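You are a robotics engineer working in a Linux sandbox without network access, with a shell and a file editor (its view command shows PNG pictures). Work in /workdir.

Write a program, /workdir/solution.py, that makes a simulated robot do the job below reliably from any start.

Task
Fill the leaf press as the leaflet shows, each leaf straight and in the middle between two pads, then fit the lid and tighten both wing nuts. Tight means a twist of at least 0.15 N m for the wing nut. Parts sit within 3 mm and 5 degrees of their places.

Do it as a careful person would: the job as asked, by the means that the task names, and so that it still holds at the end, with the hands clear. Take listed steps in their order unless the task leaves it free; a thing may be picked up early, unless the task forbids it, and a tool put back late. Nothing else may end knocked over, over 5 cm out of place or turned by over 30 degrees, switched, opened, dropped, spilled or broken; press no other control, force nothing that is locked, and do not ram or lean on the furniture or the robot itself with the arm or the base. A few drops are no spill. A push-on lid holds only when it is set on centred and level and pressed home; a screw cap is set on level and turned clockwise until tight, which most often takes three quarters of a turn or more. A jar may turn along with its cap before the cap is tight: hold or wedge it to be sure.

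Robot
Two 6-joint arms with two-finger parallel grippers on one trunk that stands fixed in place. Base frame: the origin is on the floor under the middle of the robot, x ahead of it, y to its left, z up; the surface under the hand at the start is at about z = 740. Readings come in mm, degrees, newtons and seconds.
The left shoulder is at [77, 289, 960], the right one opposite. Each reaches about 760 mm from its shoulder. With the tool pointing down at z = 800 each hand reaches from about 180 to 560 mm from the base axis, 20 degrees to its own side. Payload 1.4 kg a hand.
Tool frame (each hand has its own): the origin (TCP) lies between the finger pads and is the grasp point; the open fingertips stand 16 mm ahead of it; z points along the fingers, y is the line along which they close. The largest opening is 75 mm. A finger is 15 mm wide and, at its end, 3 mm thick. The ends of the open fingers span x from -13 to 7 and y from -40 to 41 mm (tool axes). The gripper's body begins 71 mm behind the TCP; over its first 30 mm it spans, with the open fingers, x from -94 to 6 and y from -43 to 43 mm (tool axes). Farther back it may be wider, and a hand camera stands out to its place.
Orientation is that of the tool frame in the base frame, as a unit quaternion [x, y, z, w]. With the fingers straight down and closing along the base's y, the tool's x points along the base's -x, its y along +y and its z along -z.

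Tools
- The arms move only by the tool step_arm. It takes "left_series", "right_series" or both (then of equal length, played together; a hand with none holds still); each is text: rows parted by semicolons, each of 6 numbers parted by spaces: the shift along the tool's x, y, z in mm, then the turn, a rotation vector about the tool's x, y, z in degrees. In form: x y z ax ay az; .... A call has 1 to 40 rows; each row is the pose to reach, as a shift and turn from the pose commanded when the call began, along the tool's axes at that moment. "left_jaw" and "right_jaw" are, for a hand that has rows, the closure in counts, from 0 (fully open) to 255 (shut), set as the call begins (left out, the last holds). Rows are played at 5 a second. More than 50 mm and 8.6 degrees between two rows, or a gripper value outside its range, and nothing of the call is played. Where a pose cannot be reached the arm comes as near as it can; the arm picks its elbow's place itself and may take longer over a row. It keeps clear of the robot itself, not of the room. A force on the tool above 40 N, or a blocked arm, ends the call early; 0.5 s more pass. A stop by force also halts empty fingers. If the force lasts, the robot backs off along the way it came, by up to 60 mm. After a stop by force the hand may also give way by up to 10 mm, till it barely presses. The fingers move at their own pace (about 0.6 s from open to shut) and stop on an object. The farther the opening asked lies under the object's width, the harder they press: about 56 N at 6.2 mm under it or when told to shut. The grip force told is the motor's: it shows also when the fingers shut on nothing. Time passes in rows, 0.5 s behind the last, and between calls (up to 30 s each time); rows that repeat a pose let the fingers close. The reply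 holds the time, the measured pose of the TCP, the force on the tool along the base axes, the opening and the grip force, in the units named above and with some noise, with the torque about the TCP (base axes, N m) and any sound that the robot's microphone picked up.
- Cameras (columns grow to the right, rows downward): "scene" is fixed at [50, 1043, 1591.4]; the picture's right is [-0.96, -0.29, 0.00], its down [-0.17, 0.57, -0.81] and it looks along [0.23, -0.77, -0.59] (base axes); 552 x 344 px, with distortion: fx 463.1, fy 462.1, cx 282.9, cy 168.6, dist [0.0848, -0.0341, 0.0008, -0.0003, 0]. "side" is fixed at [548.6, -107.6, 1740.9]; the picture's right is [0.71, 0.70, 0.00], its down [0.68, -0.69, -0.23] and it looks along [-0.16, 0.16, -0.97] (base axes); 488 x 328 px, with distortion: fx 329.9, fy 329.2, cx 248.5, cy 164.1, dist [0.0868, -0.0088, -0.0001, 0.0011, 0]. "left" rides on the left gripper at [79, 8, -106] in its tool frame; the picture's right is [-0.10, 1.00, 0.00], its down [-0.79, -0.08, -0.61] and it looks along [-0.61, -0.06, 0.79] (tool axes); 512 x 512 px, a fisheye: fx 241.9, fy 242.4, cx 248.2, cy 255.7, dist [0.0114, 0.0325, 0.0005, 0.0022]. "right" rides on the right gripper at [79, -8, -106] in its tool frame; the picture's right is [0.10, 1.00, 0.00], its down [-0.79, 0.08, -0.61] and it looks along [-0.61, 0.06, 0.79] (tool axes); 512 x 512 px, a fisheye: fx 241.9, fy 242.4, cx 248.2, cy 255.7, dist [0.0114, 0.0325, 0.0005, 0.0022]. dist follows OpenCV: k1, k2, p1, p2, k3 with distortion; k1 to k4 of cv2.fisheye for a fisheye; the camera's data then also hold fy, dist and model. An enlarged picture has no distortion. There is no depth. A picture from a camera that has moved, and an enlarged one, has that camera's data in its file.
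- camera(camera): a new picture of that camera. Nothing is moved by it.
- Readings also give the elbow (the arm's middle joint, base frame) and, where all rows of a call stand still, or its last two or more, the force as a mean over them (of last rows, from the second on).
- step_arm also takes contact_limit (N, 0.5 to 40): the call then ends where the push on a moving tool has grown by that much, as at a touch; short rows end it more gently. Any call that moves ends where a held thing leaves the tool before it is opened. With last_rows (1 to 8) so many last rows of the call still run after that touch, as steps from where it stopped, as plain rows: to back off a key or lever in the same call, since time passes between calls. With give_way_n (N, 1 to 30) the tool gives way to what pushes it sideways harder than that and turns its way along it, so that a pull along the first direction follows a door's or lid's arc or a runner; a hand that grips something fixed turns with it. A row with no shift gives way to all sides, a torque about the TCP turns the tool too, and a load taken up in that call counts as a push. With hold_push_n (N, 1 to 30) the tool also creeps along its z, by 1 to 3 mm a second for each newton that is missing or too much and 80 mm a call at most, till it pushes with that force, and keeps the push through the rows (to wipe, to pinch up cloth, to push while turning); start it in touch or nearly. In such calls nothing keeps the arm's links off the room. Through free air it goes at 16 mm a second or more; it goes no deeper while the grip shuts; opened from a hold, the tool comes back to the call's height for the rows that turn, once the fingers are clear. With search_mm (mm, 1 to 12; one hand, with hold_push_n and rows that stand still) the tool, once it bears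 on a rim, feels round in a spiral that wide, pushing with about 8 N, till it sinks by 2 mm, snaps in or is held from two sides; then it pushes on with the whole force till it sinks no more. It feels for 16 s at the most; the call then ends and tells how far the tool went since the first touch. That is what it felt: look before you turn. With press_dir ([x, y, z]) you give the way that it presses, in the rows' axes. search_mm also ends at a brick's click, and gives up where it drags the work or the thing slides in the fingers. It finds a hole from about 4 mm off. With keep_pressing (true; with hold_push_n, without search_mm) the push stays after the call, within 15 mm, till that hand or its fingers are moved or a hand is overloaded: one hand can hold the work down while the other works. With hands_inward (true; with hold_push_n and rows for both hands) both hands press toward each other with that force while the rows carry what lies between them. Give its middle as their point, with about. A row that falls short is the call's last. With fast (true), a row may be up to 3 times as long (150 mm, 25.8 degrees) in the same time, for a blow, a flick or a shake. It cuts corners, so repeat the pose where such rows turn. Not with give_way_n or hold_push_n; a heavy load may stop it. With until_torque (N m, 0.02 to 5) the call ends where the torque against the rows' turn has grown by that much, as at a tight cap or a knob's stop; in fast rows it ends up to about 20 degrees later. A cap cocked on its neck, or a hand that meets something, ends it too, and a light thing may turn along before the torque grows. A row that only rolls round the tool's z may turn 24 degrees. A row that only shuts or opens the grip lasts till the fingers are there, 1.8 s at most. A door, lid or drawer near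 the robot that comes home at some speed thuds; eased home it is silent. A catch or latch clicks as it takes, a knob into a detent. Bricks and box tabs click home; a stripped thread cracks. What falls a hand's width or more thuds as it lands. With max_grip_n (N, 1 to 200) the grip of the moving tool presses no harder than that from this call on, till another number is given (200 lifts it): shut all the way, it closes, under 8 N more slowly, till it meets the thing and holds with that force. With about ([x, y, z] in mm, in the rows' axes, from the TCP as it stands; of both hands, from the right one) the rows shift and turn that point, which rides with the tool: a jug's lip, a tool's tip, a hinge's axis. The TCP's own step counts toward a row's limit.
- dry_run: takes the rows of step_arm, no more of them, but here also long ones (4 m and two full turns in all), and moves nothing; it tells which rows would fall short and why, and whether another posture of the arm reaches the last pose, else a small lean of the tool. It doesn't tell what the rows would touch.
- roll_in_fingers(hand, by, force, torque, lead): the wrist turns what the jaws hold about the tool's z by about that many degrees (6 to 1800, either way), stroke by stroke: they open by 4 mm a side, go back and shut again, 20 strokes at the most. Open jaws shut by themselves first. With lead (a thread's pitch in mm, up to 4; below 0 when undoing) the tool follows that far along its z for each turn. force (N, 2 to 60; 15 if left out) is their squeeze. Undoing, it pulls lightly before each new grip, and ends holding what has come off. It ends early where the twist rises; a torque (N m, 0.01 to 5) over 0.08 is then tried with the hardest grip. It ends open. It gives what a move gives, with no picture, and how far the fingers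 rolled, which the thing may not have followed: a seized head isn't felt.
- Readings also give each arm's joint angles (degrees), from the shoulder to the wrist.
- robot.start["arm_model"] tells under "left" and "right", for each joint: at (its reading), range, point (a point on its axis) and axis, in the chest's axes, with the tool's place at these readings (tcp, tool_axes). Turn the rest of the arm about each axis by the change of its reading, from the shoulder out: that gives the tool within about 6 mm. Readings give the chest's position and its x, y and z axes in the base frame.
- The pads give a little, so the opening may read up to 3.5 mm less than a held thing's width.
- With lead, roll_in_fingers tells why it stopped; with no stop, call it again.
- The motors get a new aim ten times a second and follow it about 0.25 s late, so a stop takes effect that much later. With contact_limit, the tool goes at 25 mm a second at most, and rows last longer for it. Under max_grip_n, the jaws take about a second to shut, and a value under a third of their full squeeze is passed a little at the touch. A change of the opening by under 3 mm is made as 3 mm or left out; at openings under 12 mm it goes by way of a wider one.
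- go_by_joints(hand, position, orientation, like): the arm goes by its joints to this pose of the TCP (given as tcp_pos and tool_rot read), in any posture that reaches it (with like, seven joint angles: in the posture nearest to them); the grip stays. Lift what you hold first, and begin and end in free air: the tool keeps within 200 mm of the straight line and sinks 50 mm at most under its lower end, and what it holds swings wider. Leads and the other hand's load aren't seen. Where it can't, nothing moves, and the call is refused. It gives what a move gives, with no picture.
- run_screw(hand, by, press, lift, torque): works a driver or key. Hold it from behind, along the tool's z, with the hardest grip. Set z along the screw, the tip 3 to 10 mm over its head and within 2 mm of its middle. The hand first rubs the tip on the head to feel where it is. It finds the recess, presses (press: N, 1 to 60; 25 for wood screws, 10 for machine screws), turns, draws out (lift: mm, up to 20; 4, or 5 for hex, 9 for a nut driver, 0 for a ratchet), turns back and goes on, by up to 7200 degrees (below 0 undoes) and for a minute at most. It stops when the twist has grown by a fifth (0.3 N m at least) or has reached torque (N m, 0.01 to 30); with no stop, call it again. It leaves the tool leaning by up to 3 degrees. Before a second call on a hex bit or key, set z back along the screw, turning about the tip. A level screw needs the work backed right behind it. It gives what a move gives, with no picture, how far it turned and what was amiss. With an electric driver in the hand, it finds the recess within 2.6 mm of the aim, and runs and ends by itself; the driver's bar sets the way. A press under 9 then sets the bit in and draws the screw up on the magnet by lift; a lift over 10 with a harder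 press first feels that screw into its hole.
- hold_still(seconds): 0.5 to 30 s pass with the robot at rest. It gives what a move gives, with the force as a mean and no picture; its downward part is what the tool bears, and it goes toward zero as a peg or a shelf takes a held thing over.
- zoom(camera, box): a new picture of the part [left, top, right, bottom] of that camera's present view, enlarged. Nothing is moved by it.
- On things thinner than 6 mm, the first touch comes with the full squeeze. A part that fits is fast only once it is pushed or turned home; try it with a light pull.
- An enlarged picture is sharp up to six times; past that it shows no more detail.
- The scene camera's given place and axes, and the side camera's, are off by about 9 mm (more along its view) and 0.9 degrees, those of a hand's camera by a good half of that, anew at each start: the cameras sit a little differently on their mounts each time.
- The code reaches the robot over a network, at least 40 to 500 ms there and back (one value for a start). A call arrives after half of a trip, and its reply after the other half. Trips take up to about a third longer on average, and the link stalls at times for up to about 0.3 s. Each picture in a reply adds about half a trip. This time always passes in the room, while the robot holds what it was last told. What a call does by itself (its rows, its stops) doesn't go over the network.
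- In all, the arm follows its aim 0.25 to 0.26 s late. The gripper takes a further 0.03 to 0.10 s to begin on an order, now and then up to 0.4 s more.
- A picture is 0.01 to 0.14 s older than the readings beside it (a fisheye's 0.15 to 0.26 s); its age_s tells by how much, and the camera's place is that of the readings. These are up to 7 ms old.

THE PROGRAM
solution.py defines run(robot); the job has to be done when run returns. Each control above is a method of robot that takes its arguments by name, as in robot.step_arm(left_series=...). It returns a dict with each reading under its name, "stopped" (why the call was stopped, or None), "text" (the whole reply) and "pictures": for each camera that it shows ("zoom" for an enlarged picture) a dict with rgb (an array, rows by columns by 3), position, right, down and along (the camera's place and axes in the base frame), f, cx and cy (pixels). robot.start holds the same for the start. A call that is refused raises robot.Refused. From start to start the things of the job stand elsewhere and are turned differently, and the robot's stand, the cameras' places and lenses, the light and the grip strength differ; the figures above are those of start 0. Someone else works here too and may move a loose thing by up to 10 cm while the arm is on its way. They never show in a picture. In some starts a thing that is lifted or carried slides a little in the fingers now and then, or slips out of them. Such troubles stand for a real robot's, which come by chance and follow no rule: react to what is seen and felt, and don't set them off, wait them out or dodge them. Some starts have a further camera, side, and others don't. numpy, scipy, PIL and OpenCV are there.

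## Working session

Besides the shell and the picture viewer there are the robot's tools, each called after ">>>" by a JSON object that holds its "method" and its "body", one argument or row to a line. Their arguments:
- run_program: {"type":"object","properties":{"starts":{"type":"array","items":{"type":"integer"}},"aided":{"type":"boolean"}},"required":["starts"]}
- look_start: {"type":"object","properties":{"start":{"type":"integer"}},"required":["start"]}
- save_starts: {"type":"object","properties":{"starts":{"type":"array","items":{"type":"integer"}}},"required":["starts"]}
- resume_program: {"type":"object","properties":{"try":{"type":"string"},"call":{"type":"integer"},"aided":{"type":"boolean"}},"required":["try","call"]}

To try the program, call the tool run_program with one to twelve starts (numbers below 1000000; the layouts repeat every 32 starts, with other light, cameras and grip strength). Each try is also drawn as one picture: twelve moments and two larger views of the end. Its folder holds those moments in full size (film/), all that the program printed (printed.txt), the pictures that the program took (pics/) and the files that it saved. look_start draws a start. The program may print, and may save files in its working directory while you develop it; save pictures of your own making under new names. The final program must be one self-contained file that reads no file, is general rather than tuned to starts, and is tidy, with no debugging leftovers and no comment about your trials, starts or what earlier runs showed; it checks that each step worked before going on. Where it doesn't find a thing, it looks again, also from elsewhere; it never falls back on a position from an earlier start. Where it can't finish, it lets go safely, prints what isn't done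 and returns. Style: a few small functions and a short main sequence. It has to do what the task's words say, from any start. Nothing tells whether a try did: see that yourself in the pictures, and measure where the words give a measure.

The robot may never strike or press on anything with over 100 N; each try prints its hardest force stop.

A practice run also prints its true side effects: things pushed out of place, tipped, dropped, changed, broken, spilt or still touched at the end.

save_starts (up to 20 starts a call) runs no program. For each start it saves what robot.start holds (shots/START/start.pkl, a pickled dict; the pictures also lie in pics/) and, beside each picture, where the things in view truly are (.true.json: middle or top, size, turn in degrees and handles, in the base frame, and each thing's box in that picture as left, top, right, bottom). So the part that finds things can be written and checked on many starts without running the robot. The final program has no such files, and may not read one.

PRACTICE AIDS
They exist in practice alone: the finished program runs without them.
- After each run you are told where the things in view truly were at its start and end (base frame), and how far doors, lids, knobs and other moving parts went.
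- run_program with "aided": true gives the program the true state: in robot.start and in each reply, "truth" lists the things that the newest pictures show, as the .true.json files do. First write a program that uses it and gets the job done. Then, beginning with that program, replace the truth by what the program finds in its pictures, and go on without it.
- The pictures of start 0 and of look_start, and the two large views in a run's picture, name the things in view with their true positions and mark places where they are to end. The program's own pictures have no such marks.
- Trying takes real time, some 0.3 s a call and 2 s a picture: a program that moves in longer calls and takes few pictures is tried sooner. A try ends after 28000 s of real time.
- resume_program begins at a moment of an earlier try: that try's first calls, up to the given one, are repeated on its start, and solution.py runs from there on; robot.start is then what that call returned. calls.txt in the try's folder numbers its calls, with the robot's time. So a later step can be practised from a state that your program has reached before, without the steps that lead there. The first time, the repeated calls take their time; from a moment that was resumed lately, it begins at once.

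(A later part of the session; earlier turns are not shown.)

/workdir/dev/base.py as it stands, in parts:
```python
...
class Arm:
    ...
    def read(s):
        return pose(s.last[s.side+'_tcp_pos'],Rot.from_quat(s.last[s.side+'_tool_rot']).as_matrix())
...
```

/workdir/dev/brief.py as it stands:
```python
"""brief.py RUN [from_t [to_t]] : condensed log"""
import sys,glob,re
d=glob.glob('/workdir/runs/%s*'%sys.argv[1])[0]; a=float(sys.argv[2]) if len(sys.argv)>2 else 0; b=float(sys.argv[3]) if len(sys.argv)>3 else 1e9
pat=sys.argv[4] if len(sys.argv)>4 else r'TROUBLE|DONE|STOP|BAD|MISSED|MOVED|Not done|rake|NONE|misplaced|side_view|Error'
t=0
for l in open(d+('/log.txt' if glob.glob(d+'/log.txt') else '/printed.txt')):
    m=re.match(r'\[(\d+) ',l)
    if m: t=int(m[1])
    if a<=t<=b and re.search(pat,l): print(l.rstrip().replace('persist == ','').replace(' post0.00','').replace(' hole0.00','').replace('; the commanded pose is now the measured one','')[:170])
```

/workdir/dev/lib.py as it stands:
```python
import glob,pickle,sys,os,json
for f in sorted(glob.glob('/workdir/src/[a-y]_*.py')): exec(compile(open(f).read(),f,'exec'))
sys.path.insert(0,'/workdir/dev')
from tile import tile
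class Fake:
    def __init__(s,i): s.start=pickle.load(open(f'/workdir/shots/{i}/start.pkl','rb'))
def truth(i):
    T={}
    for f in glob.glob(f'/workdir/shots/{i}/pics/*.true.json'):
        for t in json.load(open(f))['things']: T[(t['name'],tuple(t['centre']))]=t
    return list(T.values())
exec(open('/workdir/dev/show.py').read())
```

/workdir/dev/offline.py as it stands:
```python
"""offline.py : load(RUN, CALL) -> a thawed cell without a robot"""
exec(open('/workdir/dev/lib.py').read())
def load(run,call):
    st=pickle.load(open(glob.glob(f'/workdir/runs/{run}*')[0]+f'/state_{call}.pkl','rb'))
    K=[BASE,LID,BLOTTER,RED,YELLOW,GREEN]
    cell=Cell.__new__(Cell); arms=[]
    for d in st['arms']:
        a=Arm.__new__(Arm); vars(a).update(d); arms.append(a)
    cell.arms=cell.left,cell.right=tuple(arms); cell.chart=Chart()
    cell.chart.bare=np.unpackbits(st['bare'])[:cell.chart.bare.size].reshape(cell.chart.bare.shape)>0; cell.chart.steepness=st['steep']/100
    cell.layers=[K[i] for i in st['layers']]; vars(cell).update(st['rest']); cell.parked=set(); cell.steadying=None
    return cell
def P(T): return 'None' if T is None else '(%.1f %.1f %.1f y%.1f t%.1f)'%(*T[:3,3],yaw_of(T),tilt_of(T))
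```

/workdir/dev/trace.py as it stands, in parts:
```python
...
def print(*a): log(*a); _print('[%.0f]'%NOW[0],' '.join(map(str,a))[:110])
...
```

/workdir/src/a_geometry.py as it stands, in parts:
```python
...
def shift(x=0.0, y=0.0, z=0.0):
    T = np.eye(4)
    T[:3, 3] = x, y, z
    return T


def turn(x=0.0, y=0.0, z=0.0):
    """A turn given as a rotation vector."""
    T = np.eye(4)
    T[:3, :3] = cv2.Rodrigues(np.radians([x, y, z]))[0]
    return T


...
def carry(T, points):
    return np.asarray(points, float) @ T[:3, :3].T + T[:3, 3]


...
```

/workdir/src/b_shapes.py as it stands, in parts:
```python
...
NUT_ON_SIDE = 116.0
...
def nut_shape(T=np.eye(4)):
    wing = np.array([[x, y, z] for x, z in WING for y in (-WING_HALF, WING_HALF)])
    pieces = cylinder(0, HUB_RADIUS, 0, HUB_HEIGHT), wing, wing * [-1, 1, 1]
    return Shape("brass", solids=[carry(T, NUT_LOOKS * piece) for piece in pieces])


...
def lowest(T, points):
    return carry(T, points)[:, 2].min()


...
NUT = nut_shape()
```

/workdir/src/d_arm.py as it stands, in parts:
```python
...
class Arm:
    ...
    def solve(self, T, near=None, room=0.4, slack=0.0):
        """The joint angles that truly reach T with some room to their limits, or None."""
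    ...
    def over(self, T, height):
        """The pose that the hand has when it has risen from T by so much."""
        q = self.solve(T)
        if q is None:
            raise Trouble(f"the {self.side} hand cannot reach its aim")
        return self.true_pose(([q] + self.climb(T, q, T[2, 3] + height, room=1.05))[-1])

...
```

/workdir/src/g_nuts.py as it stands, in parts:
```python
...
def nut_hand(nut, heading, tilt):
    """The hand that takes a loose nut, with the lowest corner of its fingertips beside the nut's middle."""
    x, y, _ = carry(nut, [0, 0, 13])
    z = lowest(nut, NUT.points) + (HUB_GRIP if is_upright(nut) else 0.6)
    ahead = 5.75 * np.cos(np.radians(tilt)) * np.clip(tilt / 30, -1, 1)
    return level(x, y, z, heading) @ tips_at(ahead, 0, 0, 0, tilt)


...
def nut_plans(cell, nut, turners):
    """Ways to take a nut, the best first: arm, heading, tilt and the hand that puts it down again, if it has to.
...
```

```bash
cd /workdir && python3 dev/brief.py 032_start34 760 1400 . | cut -c1-220; cat runs/032_start34/printed.txt | tail -30
```

```text
[763 p125] sight_nut right [542.68 -37.2 ] -> (549.5 -43.0 741.4 y108.9 t0.3)
[777 p125] grip_nut right rel-90 tilt20 w37.4
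[800 p126] sight_nut left [440.41 100.09] -> (439.7 96.6 741.4 y136.2 t1.7)
[804 p127] sight_nut left [439.99  96.64] -> (438.5 96.4 741.0 y136.5 t1.4)
[815 p127] grip_nut left rel-180 tilt0 w13.9
[815 p128] measure_load [-1.07  0.26  0.63  0.62  0.72  0.19] w13.9 s0.96 r0.14
[825 p129] sight_press left (376.4 -24.3 741.9 y106.6 t0.0) top(375.4 -23.6 743.2 y106.6 t0.8) s1.00 bolts 0.90 tip0.93 off[0.9 0.7 1.5 0. ]
[825 p130] measure_load [ 0.06  0.07  0.02  0.32 -0.25  0.08] w13.9 s0.96 r0.15
[840 p130] turn_about left -184 yaw-133 F[0.3 0.6 3. ] M[0.03 0.03 0.  ] w13.9
[845 p131] sight_press left (377.6 -23.1 742.0 y106.8 t0.0) top(378.8 -22.8 744.3 y106.8 t1.5) s0.97 bolts 0.00 tip0.00 off[ 0.  -1.2  2.3 -0. ]
[845 p132] TROUBLE in sight_upright_nut : a wing nut is not on its bolt
[852 p133] sight_press left (378.1 -23.7 742.0 y106.6 t0.0) top(377.2 -23.0 743.7 y106.8 t0.5) s0.99 bolts 0.60 tip1.00 off[0.5 0.3 1.3 0. ]
[852 p134] TROUBLE in sight_upright_nut : a wing nut is not on its bolt
[860 p135] sight_press left (377.3 -25.2 742.0 y107.7 t0.0) top(377.3 -24.3 743.7 y106.6 t0.1) s0.95 bolts 0.57 tip0.94 off[ 0.4  0.3  1.1 -0.3]
[860 p136] TROUBLE in sight_upright_nut : a wing nut is not on its bolt
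[860 p136] TROUBLE in check_nut : a wing nut did not stay on its bolt
[860 p136] Trying again, because a wing nut did not stay on its bolt.
[870 p138] sight_nut left [321.26  47.38] -> (317.2 53.6 755.8 y57.8 t114.8)
[881 p139] sight_nut right [324.94  48.83] -> (317.7 51.0 752.3 y57.3 t116.8)
[888 p139] TROUBLE in grip_nut : the right arm was stopped: the arm fell short
[888 p139] Trying again, because the right arm was stopped: the arm fell short.
[905 p141] sight_nut left [323.7   53.09] -> (317.3 54.3 755.5 y69.1 t115.3)
[916 p142] sight_nut right [325.79  51.07] -> (318.5 52.1 752.1 y68.5 t116.6)
[922 p142] TROUBLE in grip_nut : the right arm was stopped: the arm fell short
[922 p142] Trying again, because the right arm was stopped: the arm fell short.
[938 p144] sight_nut left [324.47  53.13] -> (317.6 53.6 756.0 y69.0 t114.8)
[945 p145] sight_nut left [326.04  50.39] -> (317.9 54.0 750.5 y70.1 t115.0)
[964 p145] grip_nut left rel-180 tilt35 w7.6
[973 p145] TROUBLE in travel : the left arm was stopped: the arm fell short
[973 p145] Trying again, because the left arm was stopped: the arm fell short.
[993 p147] sight_nut left [555.63  34.18] -> (547.7 31.1 754.4 y125.6 t115.6)
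[998 p148] sight_nut left [555.03  36.37] -> (548.8 30.8 747.8 y125.5 t116.1)
[1017 p148] grip_nut left rel-180 tilt20 w9.7
[1037 p149] sight_nut left [423.56 151.26] -> None
[1042 p151] sight_nut left [418.73 157.42] -> (426.6 154.2 752.1 y-111.5 t118.5)
[1048 p152] sight_nut left [418.44 157.45] -> None
[1048 p152] grip_nut left rel90 tilt47 MOVED
[1055 p153] sight_nut left [418.44 157.45] -> None
[1059 p155] sight_nut left [418.34 156.77] -> (426.6 154.1 751.7 y-111.1 t119.1)
[1066 p156] sight_nut left [418.48 157.27] -> None
[1066 p156] grip_nut left rel90 tilt47 MOVED
[1073 p157] sight_nut left [418.48 157.27] -> None
[1078 p159] sight_nut left [419.34 157.21] -> (427.0 154.3 752.3 y-111.6 t118.5)
[1086 p160] sight_nut left [418.84 157.5 ] -> None
[1086 p160] grip_nut left rel0 tilt0 MOVED
[1094 p161] sight_nut left [418.84 157.5 ] -> None
[1098 p163] sight_nut left [418.63 156.82] -> None
[1098 p164] sight_nut left [415.62   5.78] -> None
[1098 p165] sight_nut left [ 684.5  -207.47] -> None
[1098 p166] sight_nut left [712.44 357.04] -> None
[1110 p168] sight_nut left [401.77  25.59] -> None
[1110 p169] sight_nut left [418.  72.] -> None
[1110 p170] sight_nut left [418.9  159.08] -> None
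[1110 p171] sight_nut left [729.61 357.7 ] -> None
[1124 p173] sight_nut left [415.49 157.12] -> None
[1124 p174] sight_nut left [483.58 366.16] -> None
[1131 p176] sight_nut left [416.75 159.1 ] -> None
[1142 p178] sight_nut right [418.55 155.38] -> None
[1142 p179] sight_nut right [416.7  99.9] -> None
[1142 p180] sight_nut right [ 666.42 -195.27] -> None
[1159 p183] sight_press right MISSED top(393.7 -25.3 740.4 y118.1 t2.0) s0.15
[1169 p185] sight_press left (409.2 7.9 742.3 y90.7 t0.0) top(408.4 9.3 746.2 y91.1 t1.4) s1.00 bolts 0.70 tip0.96 off[1.2 0.8 3.4 0.4]
[1181 p186] sight_press right (409.7 8.5 742.3 y91.1 t0.0) top(409.6 7.4 743.5 y90.9 t2.5) s0.97 bolts 0.98 tip0.96 off[-1.2  0.2  0.6 -0.2]
[1181 p187] sight_nut right [410.46 -31.51] -> None
[1181 p188] sight_nut right [409.69   8.48] -> None
[1181 p189] sight_nut right [408.91  48.48] -> None
[1196 p191] sight_nut left [333.84  47.45] -> (325.6 51.5 753.1 y66.0 t115.4)
[1207 p192] sight_nut right [333.88  47.81] -> (330.0 49.2 752.1 y65.7 t116.3)
[1223 p192] grip_nut right rel0 tilt35 w7.6
[1229 p192] TROUBLE in travel : the right arm was stopped: the arm fell short
[1229 p192] Trying again, because the right arm was stopped: the arm fell short.
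[1252 p194] sight_nut left [344.82  43.13] -> None
[1252 p195] sight_nut left [418.76 157.76] -> (426.7 154.9 751.4 y-111.6 t118.5)
[1262 p196] sight_nut left [418.58 158.11] -> None
[1262 p196] grip_nut left rel90 tilt47 MOVED
[1269 p197] sight_nut left [418.58 158.11] -> None
[1274 p199] sight_nut left [344.89  42.35] -> None
[1274 p200] sight_nut left [419.19 156.95] -> (427.0 154.5 752.1 y-111.0 t118.7)
[1283 p201] sight_nut left [418.8  157.57] -> None
[1283 p201] grip_nut left rel90 tilt47 MOVED
[1290 p202] sight_nut left [418.8  157.57] -> None
[1294 p204] sight_nut left [345.42  42.7 ] -> None
[1294 p205] sight_nut left [419.23 157.56] -> (427.2 154.5 752.7 y-110.9 t119.0)
[1305 p206] sight_nut left [418.98 157.62] -> None
[1305 p206] grip_nut left rel-180 tilt0 MOVED
[1314 p207] sight_nut left [418.98 157.62] -> None
[1318 p209] sight_nut left [345.56  42.9 ] -> None
[1318 p210] sight_nut left [419.61 157.33] -> (427.4 154.4 752.4 y-111.2 t119.3)
[1329 p211] sight_nut left [419.25 157.57] -> None
[1329 p211] grip_nut left rel-180 tilt0 MOVED
[1337 p212] sight_nut left [419.25 157.57] -> None
[1342 p214] sight_nut left [344.18  43.07] -> None
[1342 p215] sight_nut left [418.59 157.51] -> (426.4 154.6 751.2 y-112.1 t118.2)
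[1351 p216] sight_nut left [418.24 157.9 ] -> None
[1351 p216] grip_nut left rel90 tilt0 MOVED
[1356 p217] sight_nut left [418.24 157.9 ] -> None
[1361 p219] sight_nut left [344.4   41.85] -> None
[1361 p220] sight_nut left [418.68 157.28] -> (426.7 154.3 751.0 y-111.7 t118.6)
[1370 p221] sight_nut left [418.54 157.49] -> None
[1370 p221] grip_nut left rel90 tilt0 MOVED
[1376 p222] sight_nut left [418.54 157.49] -> None
[1380 p224] sight_nut left [344.69  42.39] -> None
[1380 p225] sight_nut left [418.92 157.65] -> (426.6 154.5 753.3 y-110.9 t119.2)
[1391 p226] sight_nut left [418.43 157.52] -> None
[1391 p226] grip_nut left rel0 tilt20 MOVED
[1399 p227] sight_nut left [418.43 157.52] -> None
[860] Trying again, because a wing nut did not stay on its bolt.
[888] Trying again, because the right arm was stopped: the arm fell short.
[922] Trying again, because the right arm was stopped: the arm fell short.
[973] Trying again, because the left arm was stopped: the arm fell short.
[1229] Trying again, because the right arm was stopped: the arm fell short.
[1438] Trying again, because no wing nut can be taken by its hub.
[1627] Trying again, because no wing nut can be taken by its hub.
[1842] Not done, because no wing nut can be taken by its hub.
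```

View /workdir/runs/032_start34/film.png

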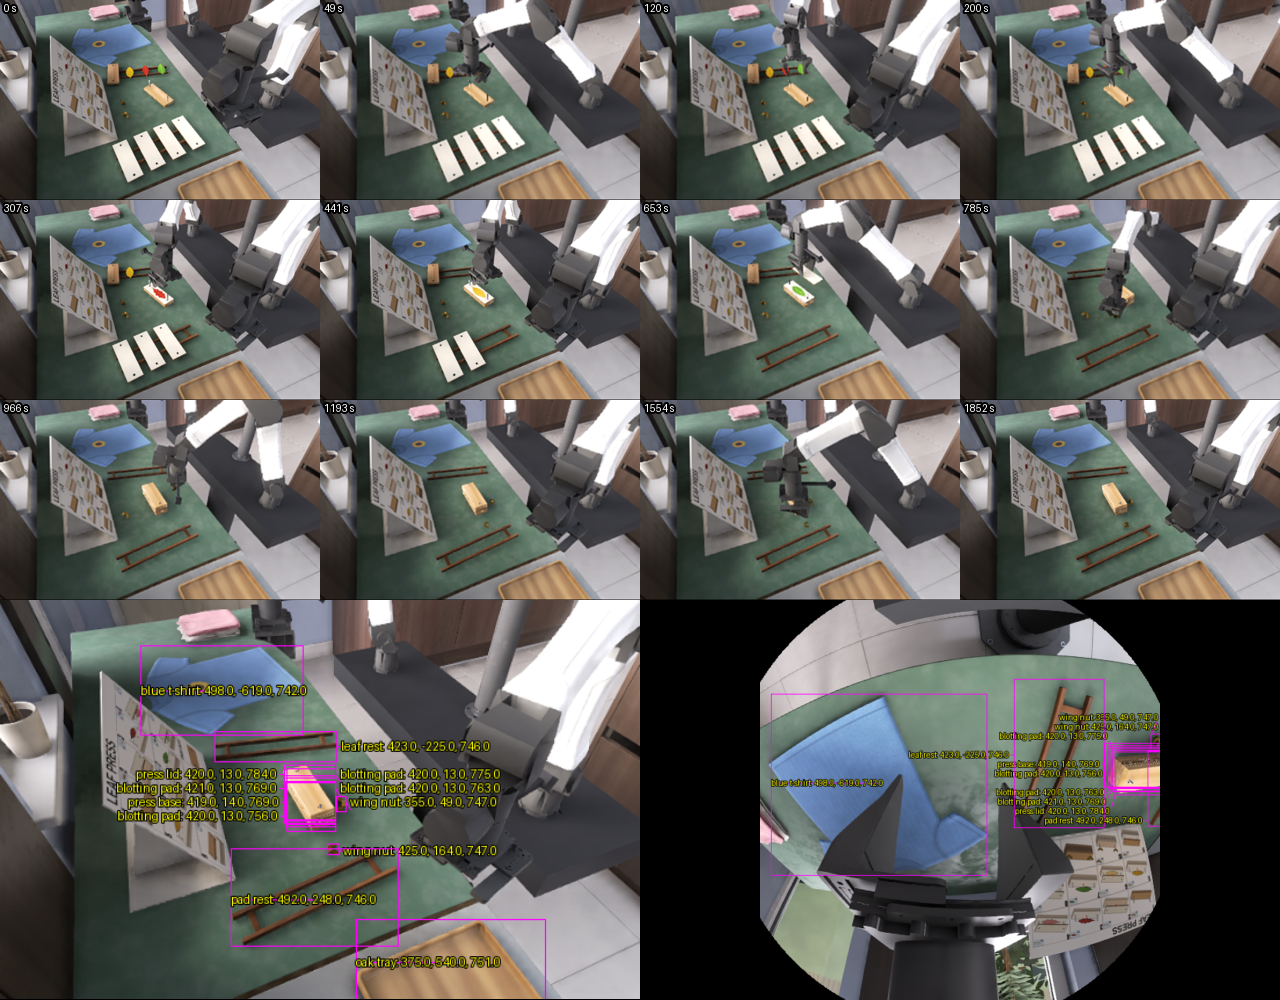

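```bash
cd /workdir && python3 dev/fits.py 032_start34 128 129 130 131 132 133; sed -n 1,5p runs/032_start34/calls.txt | cut -c1-300; grep -n "" runs/032_start34/calls.txt | sed -n 355,420p | cut -c1-200
```

```text
1 2.0 s step_arm
2 5.3 s step_arm
3 5.8 s zoom
4 8.2 s step_arm
5 8.6 s zoom
355:355 788.7 s step_arm
356:356 790.3 s step_arm
357:357 795.9 s step_arm
358:358 799.9 s step_arm
359:359 800.3 s zoom
360:360 803.6 s step_arm
361:361 804.1 s zoom
362:362 807.8 s step_arm
363:363 810.6 s step_arm
364:364 813.5 s step_arm
365:365 815.4 s step_arm
366:366 815.9 s zoom
367:367 818.0 s step_arm
368:368 822.2 s step_arm
369:369 825.0 s step_arm
370:370 825.5 s zoom
371:371 826.5 s zoom
372:372 828.4 s step_arm
373:373 831.2 s step_arm
374:374 833.4 s step_arm
375:375 840.0 s step_arm
376:376 841.8 s step_arm
377:377 843.6 s step_arm
378:378 845.4 s step_arm
379:379 845.9 s zoom
380:380 846.6 s zoom
381:381 852.5 s step_arm
382:382 853.0 s zoom
383:383 854.0 s zoom
384:384 859.5 s step_arm
385:385 859.9 s zoom
386:386 860.9 s zoom
387:387 864.5 s step_arm
388:388 866.9 s step_arm
389:389 869.9 s step_arm
390:390 870.4 s camera
391:391 871.2 s zoom
392:392 875.8 s step_arm
393:393 881.0 s step_arm
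394:394 881.5 s zoom
395:395 886.0 s step_arm
396:396 887.6 s step_arm
397:397 889.4 s step_arm
398:398 891.8 s step_arm
399:399 893.4 s step_arm
400:400 894.8 s step_arm
401:401 896.4 s step_arm
402:402 901.4 s step_arm
403:403 905.0 s step_arm
404:404 905.5 s camera
405:405 906.3 s zoom
406:406 910.7 s step_arm
407:407 916.2 s step_arm
408:408 916.7 s zoom
409:409 920.8 s step_arm
410:410 922.3 s step_arm
411:411 924.1 s step_arm
412:412 926.5 s step_arm
413:413 928.0 s step_arm
414:414 929.7 s step_arm
415:415 934.7 s step_arm
416:416 938.4 s step_arm
417:417 938.9 s camera
418:418 939.8 s zoom
419:419 945.0 s step_arm
420:420 945.5 s zoom
```

View /workdir/view/t.png

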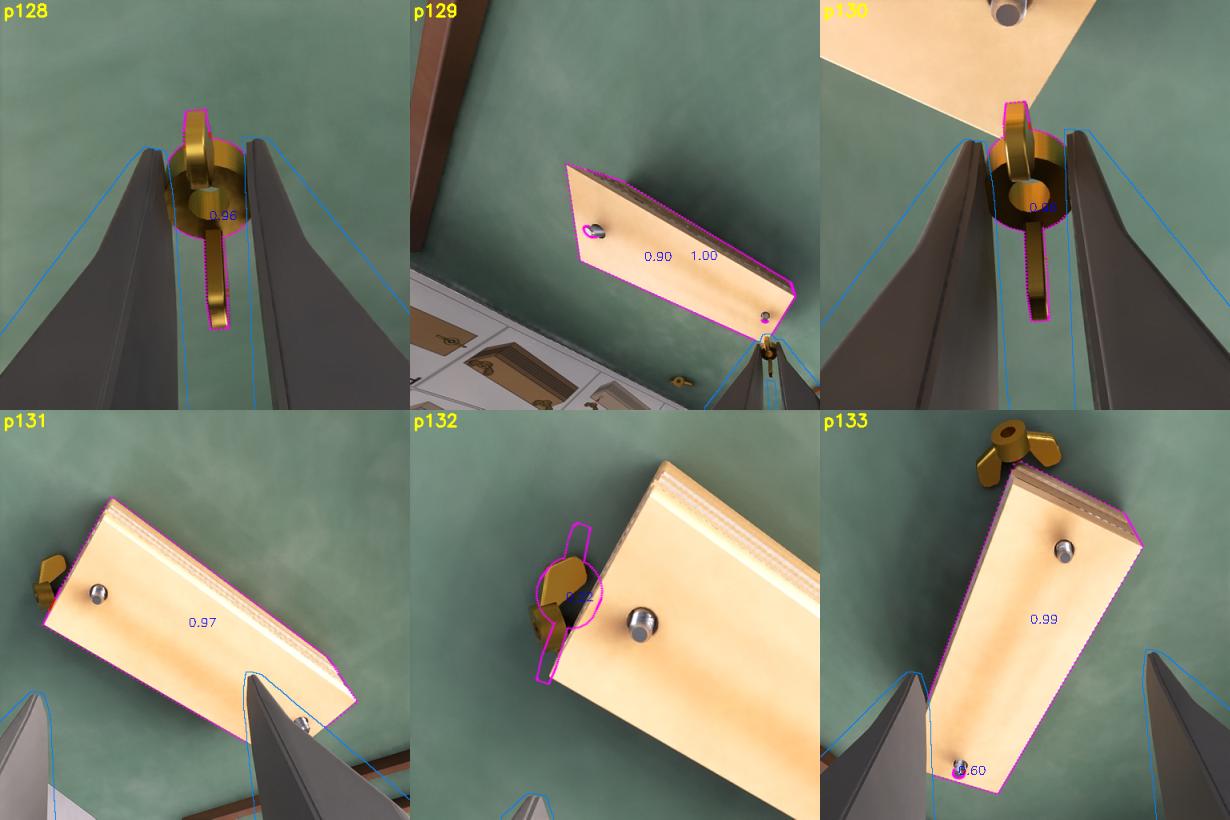

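```bash
cd /workdir && for d in runs/02[5-9]_* runs/03*; do f=$d/log.txt; [ -f $f ] || f=$d/printed.txt; grep -n -B3 -A3 "turn_about .* -184 " $f | grep -E "turn_about .* -184|sight_upright|sight_press" | awk -v d=$(basename $d) '{print d, $0}' | sed -E 's/[0-9]+[-:]\[/[/; s/top\([^)]*\)//; s/off\[.*//' | cut -c1-150; done
```

```text
025_start1 [826 p135] sight_press left (280.7 97.5 740.1 y89.7 t0.0)  s1.00 bolts 0.95 tip0.93 
025_start1 [848 p136] turn_about left -184 yaw-123 F[-1.   0.7  7.6] M[-0.05  0.09  0.06] w13.9
025_start1 [854 p137] sight_press left (282.4 98.6 742.4 y89.2 t0.0)  s1.00 bolts 0.94 tip0.94 
025_start1 [854 p138] sight_upright_nut left (283.3 164.1 796.2 y58.4 t0.0) off [-0.1 -0.5 -0.4] s0.95
025_start1 [891 p144] sight_press left (283.2 97.0 742.0 y88.7 t0.0)  s0.96 bolts 0.45 tip1.00 
025_start1 [916 p145] turn_about left -184 yaw-142 F[-0.5  0.3  2.3] M[ 0.   -0.11  0.07] w14.1
025_start1 [922 p146] sight_press left (281.1 92.7 742.0 y90.1 t0.0)  s0.96 bolts 0.55 tip0.65 
025_start1 [922 p147] sight_upright_nut left (284.6 32.7 800.6 y38.8 t0.0) off [3.3 6.  4.4] s0.99
025_start1 [927 p148] sight_press left (288.0 98.7 742.0 y89.4 t0.0)  s0.97 bolts 0.57 tip0.59 
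025_start1 [947 p151] sight_upright_nut left (282.9 164.0 795.9 y58.8 t0.0) off [-5.7 -0.7 -0.3] s1.00
025_start1 [950 p152] sight_upright_nut left (283.1 164.2 795.6 y58.5 t0.0) off [ 0.2  0.2 -0.2] s0.95
025_start1 [963 p152] turn_about left -184 yaw-125 F[ 1.9 -0.2  0.7] M[-0.02  0.07  0.01] w13.9
025_start1 [968 p153] sight_upright_nut left (283.1 164.3 794.7 y55.6 t0.0) off [ 1.6 -0.5 -2.1] s0.94
025_start10 [759 p143] sight_press left (302.7 39.7 741.0 y80.0 t0.0)  s1.00 bolts 0.65 tip1.00 
025_start10 [780 p144] turn_about left -184 yaw-129 F[1.6 0.1 0.8] M[-0.06 -0.04  0.03] w13.9
025_start10 [785 p145] sight_press left (306.0 41.3 743.9 y79.0 t0.0)  s1.00 bolts 0.90 tip1.00 
025_start10 [785 p146] sight_upright_nut left (317.9 103.1 797.8 y52.6 t0.0) off [-0.8 -3.  -0.4] s0.98
025_start10 [841 p153] sight_press left (305.4 37.7 742.0 y78.8 t0.0)  s0.96 bolts 0.00 tip0.00 
025_start10 [863 p154] turn_about left -184 yaw-146 F[-0.8 -0.7  1.7] M[-0.1  -0.06  0.01] w13.9
025_start10 [867 p155] sight_press left (305.1 33.4 742.0 y78.1 t0.0)  s0.96 bolts 0.68 tip0.88 
025_start10 [867 p156] sight_upright_nut left (295.8 -25.6 801.0 y33.6 t0.0) off [4.3 5.6 4.8] s0.99
025_start10 [871 p157] sight_press left (311.1 38.2 742.0 y79.6 t0.0)  s0.97 bolts 0.68 tip0.88 
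025_start10 [892 p160] sight_upright_nut left (315.8 102.8 796.6 y52.2 t0.0) off [-7.3 -0.3  0.4] s1.00
025_start10 [894 p161] sight_upright_nut left (315.6 103.5 797.5 y52.3 t0.0) off [-0.2  0.7  0.9] s0.96
025_start10 [906 p161] turn_about left -184 yaw-131 F[ 1.3 -0.7 -0.7] M[-0.03  0.01  0.01] w13.9
025_start10 [911 p162] sight_upright_nut left (315.5 104.2 796.7 y-130.3 t0.0) off [-0.4 -0.7 -1.9] s0.99
025_start6 [985 p159] sight_press left (319.6 81.3 741.2 y90.0 t0.0)  s1.00 bolts 0.65 tip1.00 
025_start6 [1009 p160] turn_about left -184 yaw-122 F[ 0.1 -0.5  3.8] M[-0.06  0.    0.03] w13.8
025_start6 [1015 p161] sight_press left (321.3 81.1 741.9 y89.0 t0.0)  s0.94 bolts 0.72 tip0.77 
025_start6 [1015 p162] sight_upright_nut left (321.7 147.4 797.0 y58.8 t0.0) off [-0.8  0.3  0.8] s0.93
025_start6 [1081 p173] sight_press left (321.4 78.8 742.0 y89.1 t0.0)  s0.95 bolts 0.53 tip0.23 
025_start6 [1104 p174] turn_about left -184 yaw-139 F[-0.2 -0.6  1.2] M[-0.11 -0.06  0.02] w13.8
025_start6 [1110 p175] sight_press left (325.6 80.5 742.0 y90.3 t0.0)  s0.97 bolts 0.55 tip0.62 
025_start6 [1110 p176] sight_upright_nut left (321.9 14.0 799.6 y45.8 t0.0) off [-4.  -0.4  3.4] s0.98
025_start6 [1141 p180] sight_upright_nut left (321.2 145.9 796.9 y59.3 t0.0) off [-0.8  2.8  0.7] s1.00
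025_start6 [1144 p181] sight_upright_nut left (320.8 145.6 796.9 y59.5 t0.0) off [-0.4 -0.3  0. ] s0.99
025_start6 [1157 p181] turn_about left -184 yaw-124 F[ 1.  -0.2  0.2] M[-0.02  0.11  0.07] w13.8
025_start6 [1162 p182] sight_upright_nut left (322.1 146.0 795.7 y-123.6 t0.0) off [ 1.4 -1.3 -1.8] s0.96
025_start6 [1354 p193] sight_upright_nut left (322.6 147.7 790.6 y60.1 t0.0) off [-0.2 -1.6 -0.9] s0.96
025_start6 [1365 p193] turn_about left -184 yaw39 F[0.4 0.7 0.6] M[-0.08 -0.06  0.03] w13.0
025_start8 [970 p182] sight_press left (364.2 12.8 741.3 y90.5 t0.0)  s1.00 bolts 0.85 tip0.96 
025_start8 [983 p183] turn_about left -184 yaw-128 F[0.6 0.5 2.3] M[-0.07 -0.04  0.07] w14.0
025_start8 [989 p184] sight_press left (363.7 10.3 741.2 y91.0 t0.0)  s1.00 bolts 0.72 tip0.89 
025_start8 [989 p185] sight_upright_nut left (365.7 78.5 797.7 y52.6 t0.0) off [3.2 2.2 2.3] s0.99
025_start8 [1048 p196] sight_press left (366.6 10.2 742.0 y89.6 t0.0)  s0.95 bolts 0.40 tip0.94 
025_start8 [1064 p197] turn_about left -184 yaw-141 F[0.8 0.2 1.5] M[-0.03 -0.04  0.02] w14.0
025_start8 [1069 p198] sight_press left (362.6 7.8 742.0 y90.9 t0.0)  s0.95 bolts 0.82 tip1.00 
025_start8 [1069 p199] sight_upright_nut left (367.8 -52.5 801.1 y39.9 t0.0) off [4.1 5.6 4.9] s0.98
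025_start8 [1074 p200] sight_press left (371.2 11.6 742.0 y89.9 t0.0)  s0.95 bolts 0.78 tip0.76 
026_start10 [894 p6] sight_upright_nut left (316.1 103.8 796.9 y52.0 t0.0) off [-7.   0.7  0.7] s1.00
026_start10 [896 p7] sight_upright_nut left (314.6 104.0 797.6 y52.1 t0.0) off [-1.5  0.1  0.7] s1.00
026_start10 [907 p7] turn_about left -184 yaw-131 F[ 0.3  0.5 -0.5] M[-0.08 -0.04  0.03] w13.9
026_start10 [912 p9] sight_upright_nut left (313.9 103.7 796.7 y-129.9 t0.0) off [-0.5 -1.  -1.6] s0.97
027_start0 [981 p166] sight_press left (296.7 94.0 740.6 y89.5 t0.0)  s1.00 bolts 0.68 tip1.00 
027_start0 [1006 p167] turn_about left -184 yaw-122 F[-0.7 -0.3  4.1] M[0.03 0.05 0.02] w14.0
027_start0 [1011 p168] sight_press left (297.3 94.9 742.0 y89.4 t0.0)  s0.95 bolts 0.79 tip0.85 
027_start0 [1011 p169] sight_upright_nut left (298.2 160.7 797.2 y57.9 t0.0) off [ 0.2 -0.3  0.9] s0.95
027_start0 [1107 p178] sight_press left (297.7 92.2 742.0 y89.2 t0.0)  s0.93 bolts 0.40 tip0.93 
027_start0 [1126 p179] turn_about left -184 yaw-141 F[-0.1  0.1  2.1] M[0.05 0.07 0.01] w14.0
027_start0 [1131 p180] sight_press left (294.8 88.5 742.0 y91.0 t0.0)  s0.97 bolts 0.80 tip0.94 
027_start0 [1131 p181] sight_upright_nut left (299.3 28.7 800.4 y40.0 t0.0) off [3.3 6.2 4.2] s0.98
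027_start0 [1136 p182] sight_press left (296.6 88.7 742.0 y89.3 t0.0)  s0.96 bolts 0.80 tip0.76 
027_start20 [848 p144] sight_press left (309.4 112.5 742.0 y79.8 t0.0)  s1.00 bolts 0.00 tip0.00 
027_start20 [864 p145] turn_about left -184 yaw-117 F[-0.8 -0.3  3.7] M[-0.04 -0.06  0.04] w14.0
027_start20 [870 p146] sight_press left (309.7 112.6 742.3 y79.2 t0.0)  s1.00 bolts 0.82 tip0.92 
027_start20 [870 p147] sight_upright_nut left (322.4 177.6 797.6 y64.2 t0.0) off [0.3 0.2 1.1] s0.95
027_start20 [971 p159] sight_press left (309.6 110.8 742.0 y79.5 t0.0)  s0.97 bolts 0.00 tip0.00 
027_start20 [987 p160] turn_about left -184 yaw-138 F[0.2 0.2 3.8] M[-0.04 -0.05  0.04] w14.0
027_start20 [993 p161] sight_press left (308.3 106.2 742.0 y79.2 t0.0)  s0.98 bolts 0.68 tip0.65 
027_start20 [993 p162] sight_upright_nut left (299.8 47.3 799.9 y43.2 t0.0) off [3.9 6.  3.7] s0.99
027_start20 [998 p163] sight_press left (311.9 107.1 742.0 y81.0 t0.0)  s0.97 bolts 0.70 tip0.94 
027_start20 [1023 p168] sight_upright_nut left (322.7 178.6 797.2 y64.8 t0.0) off [0.5 6.3 1. ] s1.00
027_start20 [1025 p169] sight_upright_nut left (323.3 176.7 798.3 y64.8 t0.0) off [ 0.5 -1.9  1.2] s0.99
027_start20 [1038 p169] turn_about left -184 yaw-118 F[ 0.3  0.1 -0.6] M[ 0.01 -0.02  0.05] w13.8
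027_start20 [1044 p171] sight_upright_nut left (322.9 177.2 797.0 y-118.1 t0.0) off [-0.  -1.7 -1.4] s0.97
027_start8 [1208 p201] sight_press right (373.4 1.1 741.7 y88.9 t0.0)  s0.99 bolts 0.91 tip0.88 
027_start8 [1224 p202] turn_about right -184 yaw-55 F[ 0.2 -0.8  2.3] M[ 0.03  0.04 -0.02] w13.9
027_start8 [1228 p203] sight_press right (373.7 0.9 741.7 y89.0 t0.0)  s0.99 bolts 0.82 tip1.00 
027_start8 [1228 p204] TROUBLE in sight_upright_nut : a wing nut is not on its bolt
027_start8 [1233 p205] sight_press right (372.9 0.2 742.0 y88.8 t0.0)  s0.99 bolts 0.00 tip0.00 
027_start8 [1306 p217] sight_press left (373.6 2.5 741.8 y89.5 t0.0)  s1.00 bolts 0.70 tip0.94 
027_start8 [1324 p218] turn_about left -184 yaw-128 F[ 0.7 -1.2  3.1] M[0.03 0.19 0.01] w14.0
027_start8 [1330 p219] sight_press left (374.4 0.7 743.5 y89.1 t0.0)  s1.00 bolts 0.71 tip0.79 
027_start8 [1330 p220] sight_upright_nut left (377.3 68.9 798.3 y52.8 t0.0) off [1.9 2.2 0.6] s0.97
027_start8 [1452 p234] sight_press right (374.3 1.4 742.0 y88.5 t0.0)  s0.92 bolts 0.00 tip0.00 
027_start8 [1469 p235] turn_about right -184 yaw-54 F[ 0.8 -0.1  1.6] M[-0.07  0.05  0.05] w14.0
027_start8 [1475 p236] sight_press right (375.2 -1.4 742.0 y89.8 t0.0)  s0.98 bolts 0.62 tip0.88 
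027_start8 [1475 p237] sight_upright_nut right (370.6 -62.1 799.6 y126.0 t0.0) off [-4.4  5.3  3.4] s1.00
032_start24 [1105 p153] sight_press left (321.9 98.5 741.4 y90.3 t0.0)  s1.00 bolts 0.80 tip1.00 
032_start24 [1125 p154] turn_about left -184 yaw-119 F[-0.8  0.4  3.5] M[-0.09 -0.01  0.02] w14.0
032_start24 [1132 p155] sight_press left (321.8 97.6 742.0 y89.8 t0.0)  s1.00 bolts 0.70 tip1.00 
032_start24 [1132 p156] sight_upright_nut left (322.9 164.4 798.3 y61.4 t0.0) off [0.9 0.8 2.1] s0.92
032_start29 [760 p141] sight_press left (400.9 20.7 742.0 y72.9 t0.0)  s1.00 bolts 0.60 tip1.00 
032_start29 [778 p142] turn_about left -184 yaw-123 F[ 2.3 -0.3  2.3] M[ 0.02 -0.02  0.03] w13.9
032_start29 [784 p143] sight_press left (406.9 19.6 742.0 y72.8 t0.0)  s1.00 bolts 0.70 tip1.00 
032_start29 [784 p144] TROUBLE in sight_upright_nut : a wing nut is not on its bolt
032_start29 [790 p145] sight_press left (407.8 19.3 742.0 y72.5 t0.0)  s1.00 bolts 0.62 tip1.00 
032_start29 [980 p164] sight_press left (404.6 19.8 742.0 y72.3 t0.0)  s1.00 bolts 0.00 tip0.00 
032_start29 [998 p165] turn_about left -184 yaw-122 F[ 0.1 -0.6  1.1] M[0.   0.14 0.04] w13.9
032_start29 [1003 p166] sight_press left (405.3 19.9 742.0 y72.9 t0.0)  s1.00 bolts 0.70 tip1.00 
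032_start29 [1003 p167] sight_upright_nut left (426.0 83.4 796.8 y57.8 t0.0) off [1.2 0.4 0.6] s0.99
032_start29 [1264 p198] sight_press left (406.1 19.7 742.0 y72.8 t0.0)  s1.00 bolts 0.00 tip0.00 
032_start29 [1279 p199] turn_about left -184 yaw-138 F[-1.9  3.1  1.9] M[-0.01  0.01  0.02] w13.9
032_start29 [1285 p200] sight_press left (408.8 20.7 742.0 y73.1 t0.0)  s0.96 post0.00
032_start29 [1285 p201] sight_upright_nut left (388.9 -41.8 799.4 y42.4 t0.0) off [-0.7  0.6  3.2] s0.93
032_start34 [825 p129] sight_press left (376.4 -24.3 741.9 y106.6 t0.0)  s1.00 bolts 0.90 tip0.93 
032_start34 [840 p130] turn_about left -184 yaw-133 F[0.3 0.6 3. ] M[0.03 0.03 0.  ] w13.9
032_start34 [845 p131] sight_press left (377.6 -23.1 742.0 y106.8 t0.0)  s0.97 bolts 0.00 tip0.00 
032_start34 [845 p132] TROUBLE in sight_upright_nut : a wing nut is not on its bolt
032_start34 [852 p133] sight_press left (378.1 -23.7 742.0 y106.6 t0.0)  s0.99 bolts 0.60 tip1.00 
032_start35 [841 p161] sight_press left (314.1 -111.3 742.2 y90.2 t0.0)  s1.00 bolts 0.88 tip0.88 
032_start35 [863 p162] turn_about left -184 yaw-145 F[-0.1  0.   2.5] M[-0.05  0.01  0.02] w13.9
032_start35 [868 p163] sight_press left (313.2 -109.2 742.0 y90.1 t0.0)  s0.74 bolts 0.00 tip0.00 
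032_start35 [868 p164] sight_upright_nut left (314.9 -43.9 799.2 y36.3 t0.0) off [ 1.8 -0.7  3. ] s0.97
032_start35 [942 p174] sight_press right (315.0 -110.8 742.0 y90.0 t0.0)  s0.89 bolts 0.00 tip0.00 
032_start35 [964 p175] turn_about right -184 yaw-66 F[-0.6  0.1  5. ] M[-0.02  0.02  0.04] w13.9
032_start35 [970 p176] sight_press right (314.7 -108.3 742.0 y90.1 t0.0)  s0.97 post0.00
032_start35 [970 p177] sight_upright_nut right (313.7 -174.5 798.9 y115.3 t0.0) off [-1.2 -0.2  2.7] s0.90
032_start35 [990 p181] sight_upright_nut left (316.2 -42.8 797.7 y36.1 t0.0) off [ 1.7 -0.5  1.5] s0.93
032_start35 [994 p182] sight_upright_nut left (315.2 -44.2 799.4 y36.4 t0.0) off [-1.  -1.4  1.8] s0.97
032_start35 [1006 p182] turn_about left -184 yaw-147 F[ 0.   1.1 -1.9] M[-0.01 -0.01  0.07] w13.9
032_start35 [1011 p184] sight_upright_nut left (315.4 -43.7 798.1 y-145.7 t0.0) off [ 0.1 -0.9 -2. ] s0.33
032_start35 [1193 p205] sight_upright_nut right (314.3 -174.1 797.7 y115.4 t0.0) off [-0.6  0.2  1.5] s0.98
032_start35 [1196 p206] sight_upright_nut right (315.4 -175.1 798.7 y115.6 t0.0) off [ 1.2 -1.   1. ] s0.98
032_start35 [1207 p206] turn_about right -184 yaw-67 F[ 0.7  0.5 -1. ] M[ 0.07 -0.06  0.04] w13.9
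032_start35 [1212 p208] sight_upright_nut right (314.4 -174.6 798.1 y-67.0 t0.0) off [ 1.1 -0.9 -0.3] s0.99
032_start37 [793 p147] sight_press left (328.4 79.6 740.7 y90.1 t0.0)  s1.00 bolts 0.68 tip0.96 
032_start37 [818 p148] turn_about left -184 yaw-122 F[-0.6 -1.3  3.7] M[0.04 0.11 0.01] w13.9
032_start37 [824 p149] sight_press left (330.1 79.3 742.0 y89.8 t0.0)  s1.00 bolts 0.75 tip1.00 
032_start37 [824 p150] sight_upright_nut left (331.2 145.7 797.9 y59.2 t0.0) off [0.9 0.4 1.7] s0.98
032_start37 [926 p159] sight_press left (330.8 77.1 742.0 y89.3 t0.0)  s0.96 bolts 0.00 tip0.00 
032_start37 [944 p160] turn_about left -184 yaw-139 F[-0.3  0.1  3.9] M[-0.08 -0.04  0.04] w14.0
032_start37 [950 p161] sight_press left (332.4 78.3 742.0 y90.4 t0.0)  s0.98 post0.00
032_start37 [950 p162] sight_upright_nut left (332.2 13.0 801.2 y43.0 t0.0) off [-0.7  0.7  5. ] s0.97
032_start44 [767 p149] sight_press left (287.1 80.9 741.3 y89.8 t0.0)  s0.97 bolts 0.78 tip1.00 
032_start44 [782 p150] turn_about left -184 yaw-126 F[0.5 0.5 2.5] M[-0.03  0.06  0.03] w14.0
032_start44 [786 p151] sight_press left (286.7 79.3 742.0 y89.6 t0.0)  s1.00 bolts 0.70 tip1.00 
032_start44 [786 p152] sight_upright_nut left (289.0 145.9 797.9 y54.7 t0.0) off [1.8 0.6 1.7] s0.92
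032_start44 [838 p161] sight_press left (288.5 79.5 742.0 y88.8 t0.0)  s0.97 bolts 0.42 tip1.00 
032_start44 [858 p162] turn_about left -184 yaw-143 F[-1.   0.7  3.7] M[-0.09 -0.08  0.02] w14.0
032_start44 [863 p163] sight_press left (288.2 77.5 742.0 y88.6 t0.0)  s0.97 post0.00
032_start44 [863 p164] sight_upright_nut left (286.9 14.3 800.0 y37.9 t0.0) off [0.3 2.8 3.8] s0.99
032_start45 [751 p147] sight_press left (311.1 121.5 741.1 y91.1 t0.0)  s0.90 bolts 0.60 tip0.95 
032_start45 [771 p148] turn_about left -184 yaw-116 F[1.6 1.2 1.5] M[0.01 0.13 0.01] w14.1
032_start45 [776 p149] sight_press left (312.6 121.5 742.0 y91.0 t0.0)  s0.98 bolts 0.65 tip1.00 
032_start45 [776 p150] sight_upright_nut left (312.1 187.6 797.3 y65.6 t0.0) off [0.6 0.  1.1] s0.97
032_start45 [836 p158] sight_press left (312.9 120.1 742.0 y90.4 t0.0)  s0.95 bolts 0.42 tip1.00 
032_start45 [852 p159] turn_about left -184 yaw-135 F[-2.2  1.7  4.4] M[-0.05 -0.12  0.02] w14.1
032_start45 [857 p160] sight_press left (314.7 120.7 742.0 y91.0 t0.0)  s0.96 post0.00
032_start45 [857 p161] sight_upright_nut left (315.7 55.8 799.7 y45.3 t0.0) off [-0.1  1.1  3.5] s0.98
032_start49 [880 p153] sight_press left (371.0 14.7 740.7 y90.1 t0.0)  s0.97 bolts 0.70 tip1.00 
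032_start49 [893 p154] turn_about left -184 yaw-127 F[-0.3 -0.4  2.6] M[-0.04 -0.04  0.05] w14.0
032_start49 [899 p155] sight_press left (372.9 14.4 742.0 y90.1 t0.0)  s0.98 bolts 0.62 tip1.00 
032_start49 [899 p156] sight_upright_nut left (374.0 80.5 797.6 y54.6 t0.0) off [1.2 0.2 1.4] s0.95
032_start49 [1053 p181] sight_press left (374.2 12.1 742.0 y89.4 t0.0)  s0.98 bolts 0.00 tip0.00 
032_start49 [1076 p182] turn_about left -184 yaw-139 F[ 1.8 -2.6  0.7] M[-0.03 -0.06  0.03] w14.0
032_start49 [1081 p183] sight_press left (374.6 13.1 742.0 y89.6 t0.0)  s0.97 post0.00
032_start49 [1081 p184] sight_upright_nut left (375.7 -52.5 800.9 y41.6 t0.0) off [1.5 0.3 4.7] s1.00
```

```bash
cd /workdir && cat > /tmp/o1.py <<'EOF'
exec(open('/workdir/dev/offline.py').read())
c=load('032_start34',338)
F=[]
with open('/workdir/runs/032_start34/fits.pkl','rb') as f:
    while 1:
        try: F.append(pickle.load(f))
        except EOFError: break
def nut_at(n):
    r=max((r for r in F if r['n']==n),key=lambda r:r['score'])
    resting=None
    for tilt in (0,NUT_ON_SIDE):
        middle = carry(turn(x=tilt), [0, 0, 9])
        R = shift(-middle[0], -middle[1], -lowest(turn(x=tilt), NUT.points)) @ turn(x=tilt)
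        if np.allclose(nut_shape(R).solids[0],r['shape']['solids'][0]): resting=R
    return r['pose']@resting, r['score']
for n in (138,141,144,147,151,191):
    nut,s=nut_at(n); print(n,P(nut),s,'lowest',lowest(nut,NUT.points).round(1))
    for arm,h,t,put in islice(nut_plans(c,nut,c.arms),3):
        H=nut_hand(nut,h,t); q=arm.solve(H); qo=arm.solve(arm.over(H,40))
        print('  ',arm.side,round(h),t,q.round(),qo.round(),'put',P(put),arm.solve(put).round())
print(c.left.limits, c.right.limits)
EOF
python3 /tmp/o1.py
```

```text
138 (317.2 53.6 755.8 y57.8 t114.8) 0.975609756097561 lowest 745.6
   right 58 35 [ 53.  34. 119. -12.  86.  -4.] [ 53.  28. 118.  -4.  86.  -4.] put (270.0 80.0 755.5 y166.1 t145.0) [ 70.  47.  93.  32. 124.  83.]
   left 238 35 [ 33.  36. 111.  30.  54. -89.] [ 33.  31. 109.  38.  54. -89.] put (270.0 80.0 755.5 y173.6 t145.0) [ 54.  21. 145. -12. 116.  43.]
   left 328 35 [ 45.  25. 137. -18.  98.  11.] [ 45.  16. 135.  -8.  98.  11.] put (270.0 50.0 755.5 y90.0 t145.0) [ 42.  23. 140. -10.  65. -42.]
141 (317.3 54.3 755.5 y69.1 t115.3) 0.9751552795031055 lowest 745.3
   right 69 20 [ 53.  42.  99.  16.  84. -15.] [ 53.  37.  96.  23.  84. -15.] put (440.0 100.0 756.1 y-173.5 t160.0) [ 49.  72.  41.  48. 103.  41.]
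   right 69 35 [ 51.  35. 117. -10.  79. -15.] [ 51.  29. 116.  -2.  79. -15.] put (270.0 80.0 755.5 y166.1 t145.0) [ 70.  47.  93.  32. 124.  83.]
   left 249 35 [ 33.  33. 118.  19.  55. -75.] [ 33.  27. 116.  27.  55. -75.] put (270.0 80.0 755.5 y173.6 t145.0) [ 54.  21. 145. -12. 116.  43.]
144 (317.6 53.6 756.0 y69.0 t114.8) 0.9745222929936306 lowest 745.9
   right 69 35 [ 51.  35. 117. -10.  79. -14.] [ 51.  28. 116.  -2.  79. -14.] put (270.0 80.0 755.5 y166.1 t145.0) [ 70.  47.  93.  32. 124.  83.]
   left 249 35 [ 33.  33. 117.  19.  55. -75.] [ 33.  27. 115.  27.  55. -75.] put (270.0 80.0 755.5 y173.6 t145.0) [ 54.  21. 145. -12. 116.  43.]
   left 339 35 [ 47.  25. 136. -14. 105.  22.] [ 47.  17. 134.  -5. 105.  22.] put (270.0 50.0 755.5 y90.0 t145.0) [ 42.  23. 140. -10.  65. -42.]
147 (547.7 31.1 754.4 y125.6 t115.6) 0.9278350515463918 lowest 744.2
   left 306 20 [ 26.  72.  38.  49.  81. -26.] [ 26.  71.  32.  57.  81. -26.] put (440.0 100.0 756.1 y-107.8 t160.0) [ 29.  49.  85.  48. 110. 103.]
   left 306 35 [ 24.  57.  74.  16.  73. -25.] [ 24.  53.  72.  22.  73. -25.] put (290.0 -40.0 755.5 y-160.9 t145.0) [ 64.  43. 101.  30. 126.  82.]
   left 284 35 [ 22.  63.  61.  32.  62. -48.] [ 22.  59.  58.  38.  62. -48.] put (280.0 0.0 755.5 y166.2 t145.0) [ 60.  29. 129.  -5. 115.  41.]
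151 (426.6 154.2 752.1 y-111.5 t118.5) 0.8027522935779816 lowest 741.4
   left 339 47 [ 21.  29. 146. -43.  91.   0.] [ 21.  18. 145. -32.  91.   0.] put (270.0 30.0 762.3 y87.9 t143.0) [ 63.  70.  60.  81. 107. -24.]
   left -111 0 [ 28.  40. 103.  35.  90. -83.] [ 28.  35. 101.  42.  90. -83.] put (440.0 100.0 755.1 y-167.8 t180.0) [24. 55. 75. 48. 90. 37.]
   left 69 0 [ 14.  40. 103.  35.  90.  84.] [ 14.  35. 101.  42.  90.  84.] put (430.0 100.0 755.1 y-108.4 t180.0) [22. 46. 94. 39. 90. 94.]
191 (325.6 51.5 753.1 y66.0 t115.4) 0.8578947368421053 lowest 742.9
   right 66 35 [ 50.  35. 117. -10.  80. -13.] [ 50.  29. 116.  -3.  80. -13.] put (270.0 80.0 755.5 y166.1 t145.0) [ 70.  47.  93.  32. 124.  83.]
   left 246 35 [ 32.  36. 113.  23.  55. -79.] [ 32.  30. 111.  31.  55. -79.] put (270.0 80.0 755.5 y173.6 t145.0) [ 54.  21. 145. -12. 116.  43.]
   left 336 35 [ 46.  27. 134. -15. 103.  19.] [ 46.  19. 133.  -6. 103.  19.] put (270.0 50.0 755.5 y90.0 t145.0) [ 42.  23. 140. -10.  65. -42.]
[[-148.  -88.    2.  -88.    2. -118.]
 [ 173.  118.  175.   88.  178.  118.]] [[-148.  -88.    2.  -88.    2. -118.]
 [ 173.  118.  175.   88.  178.  118.]]
```

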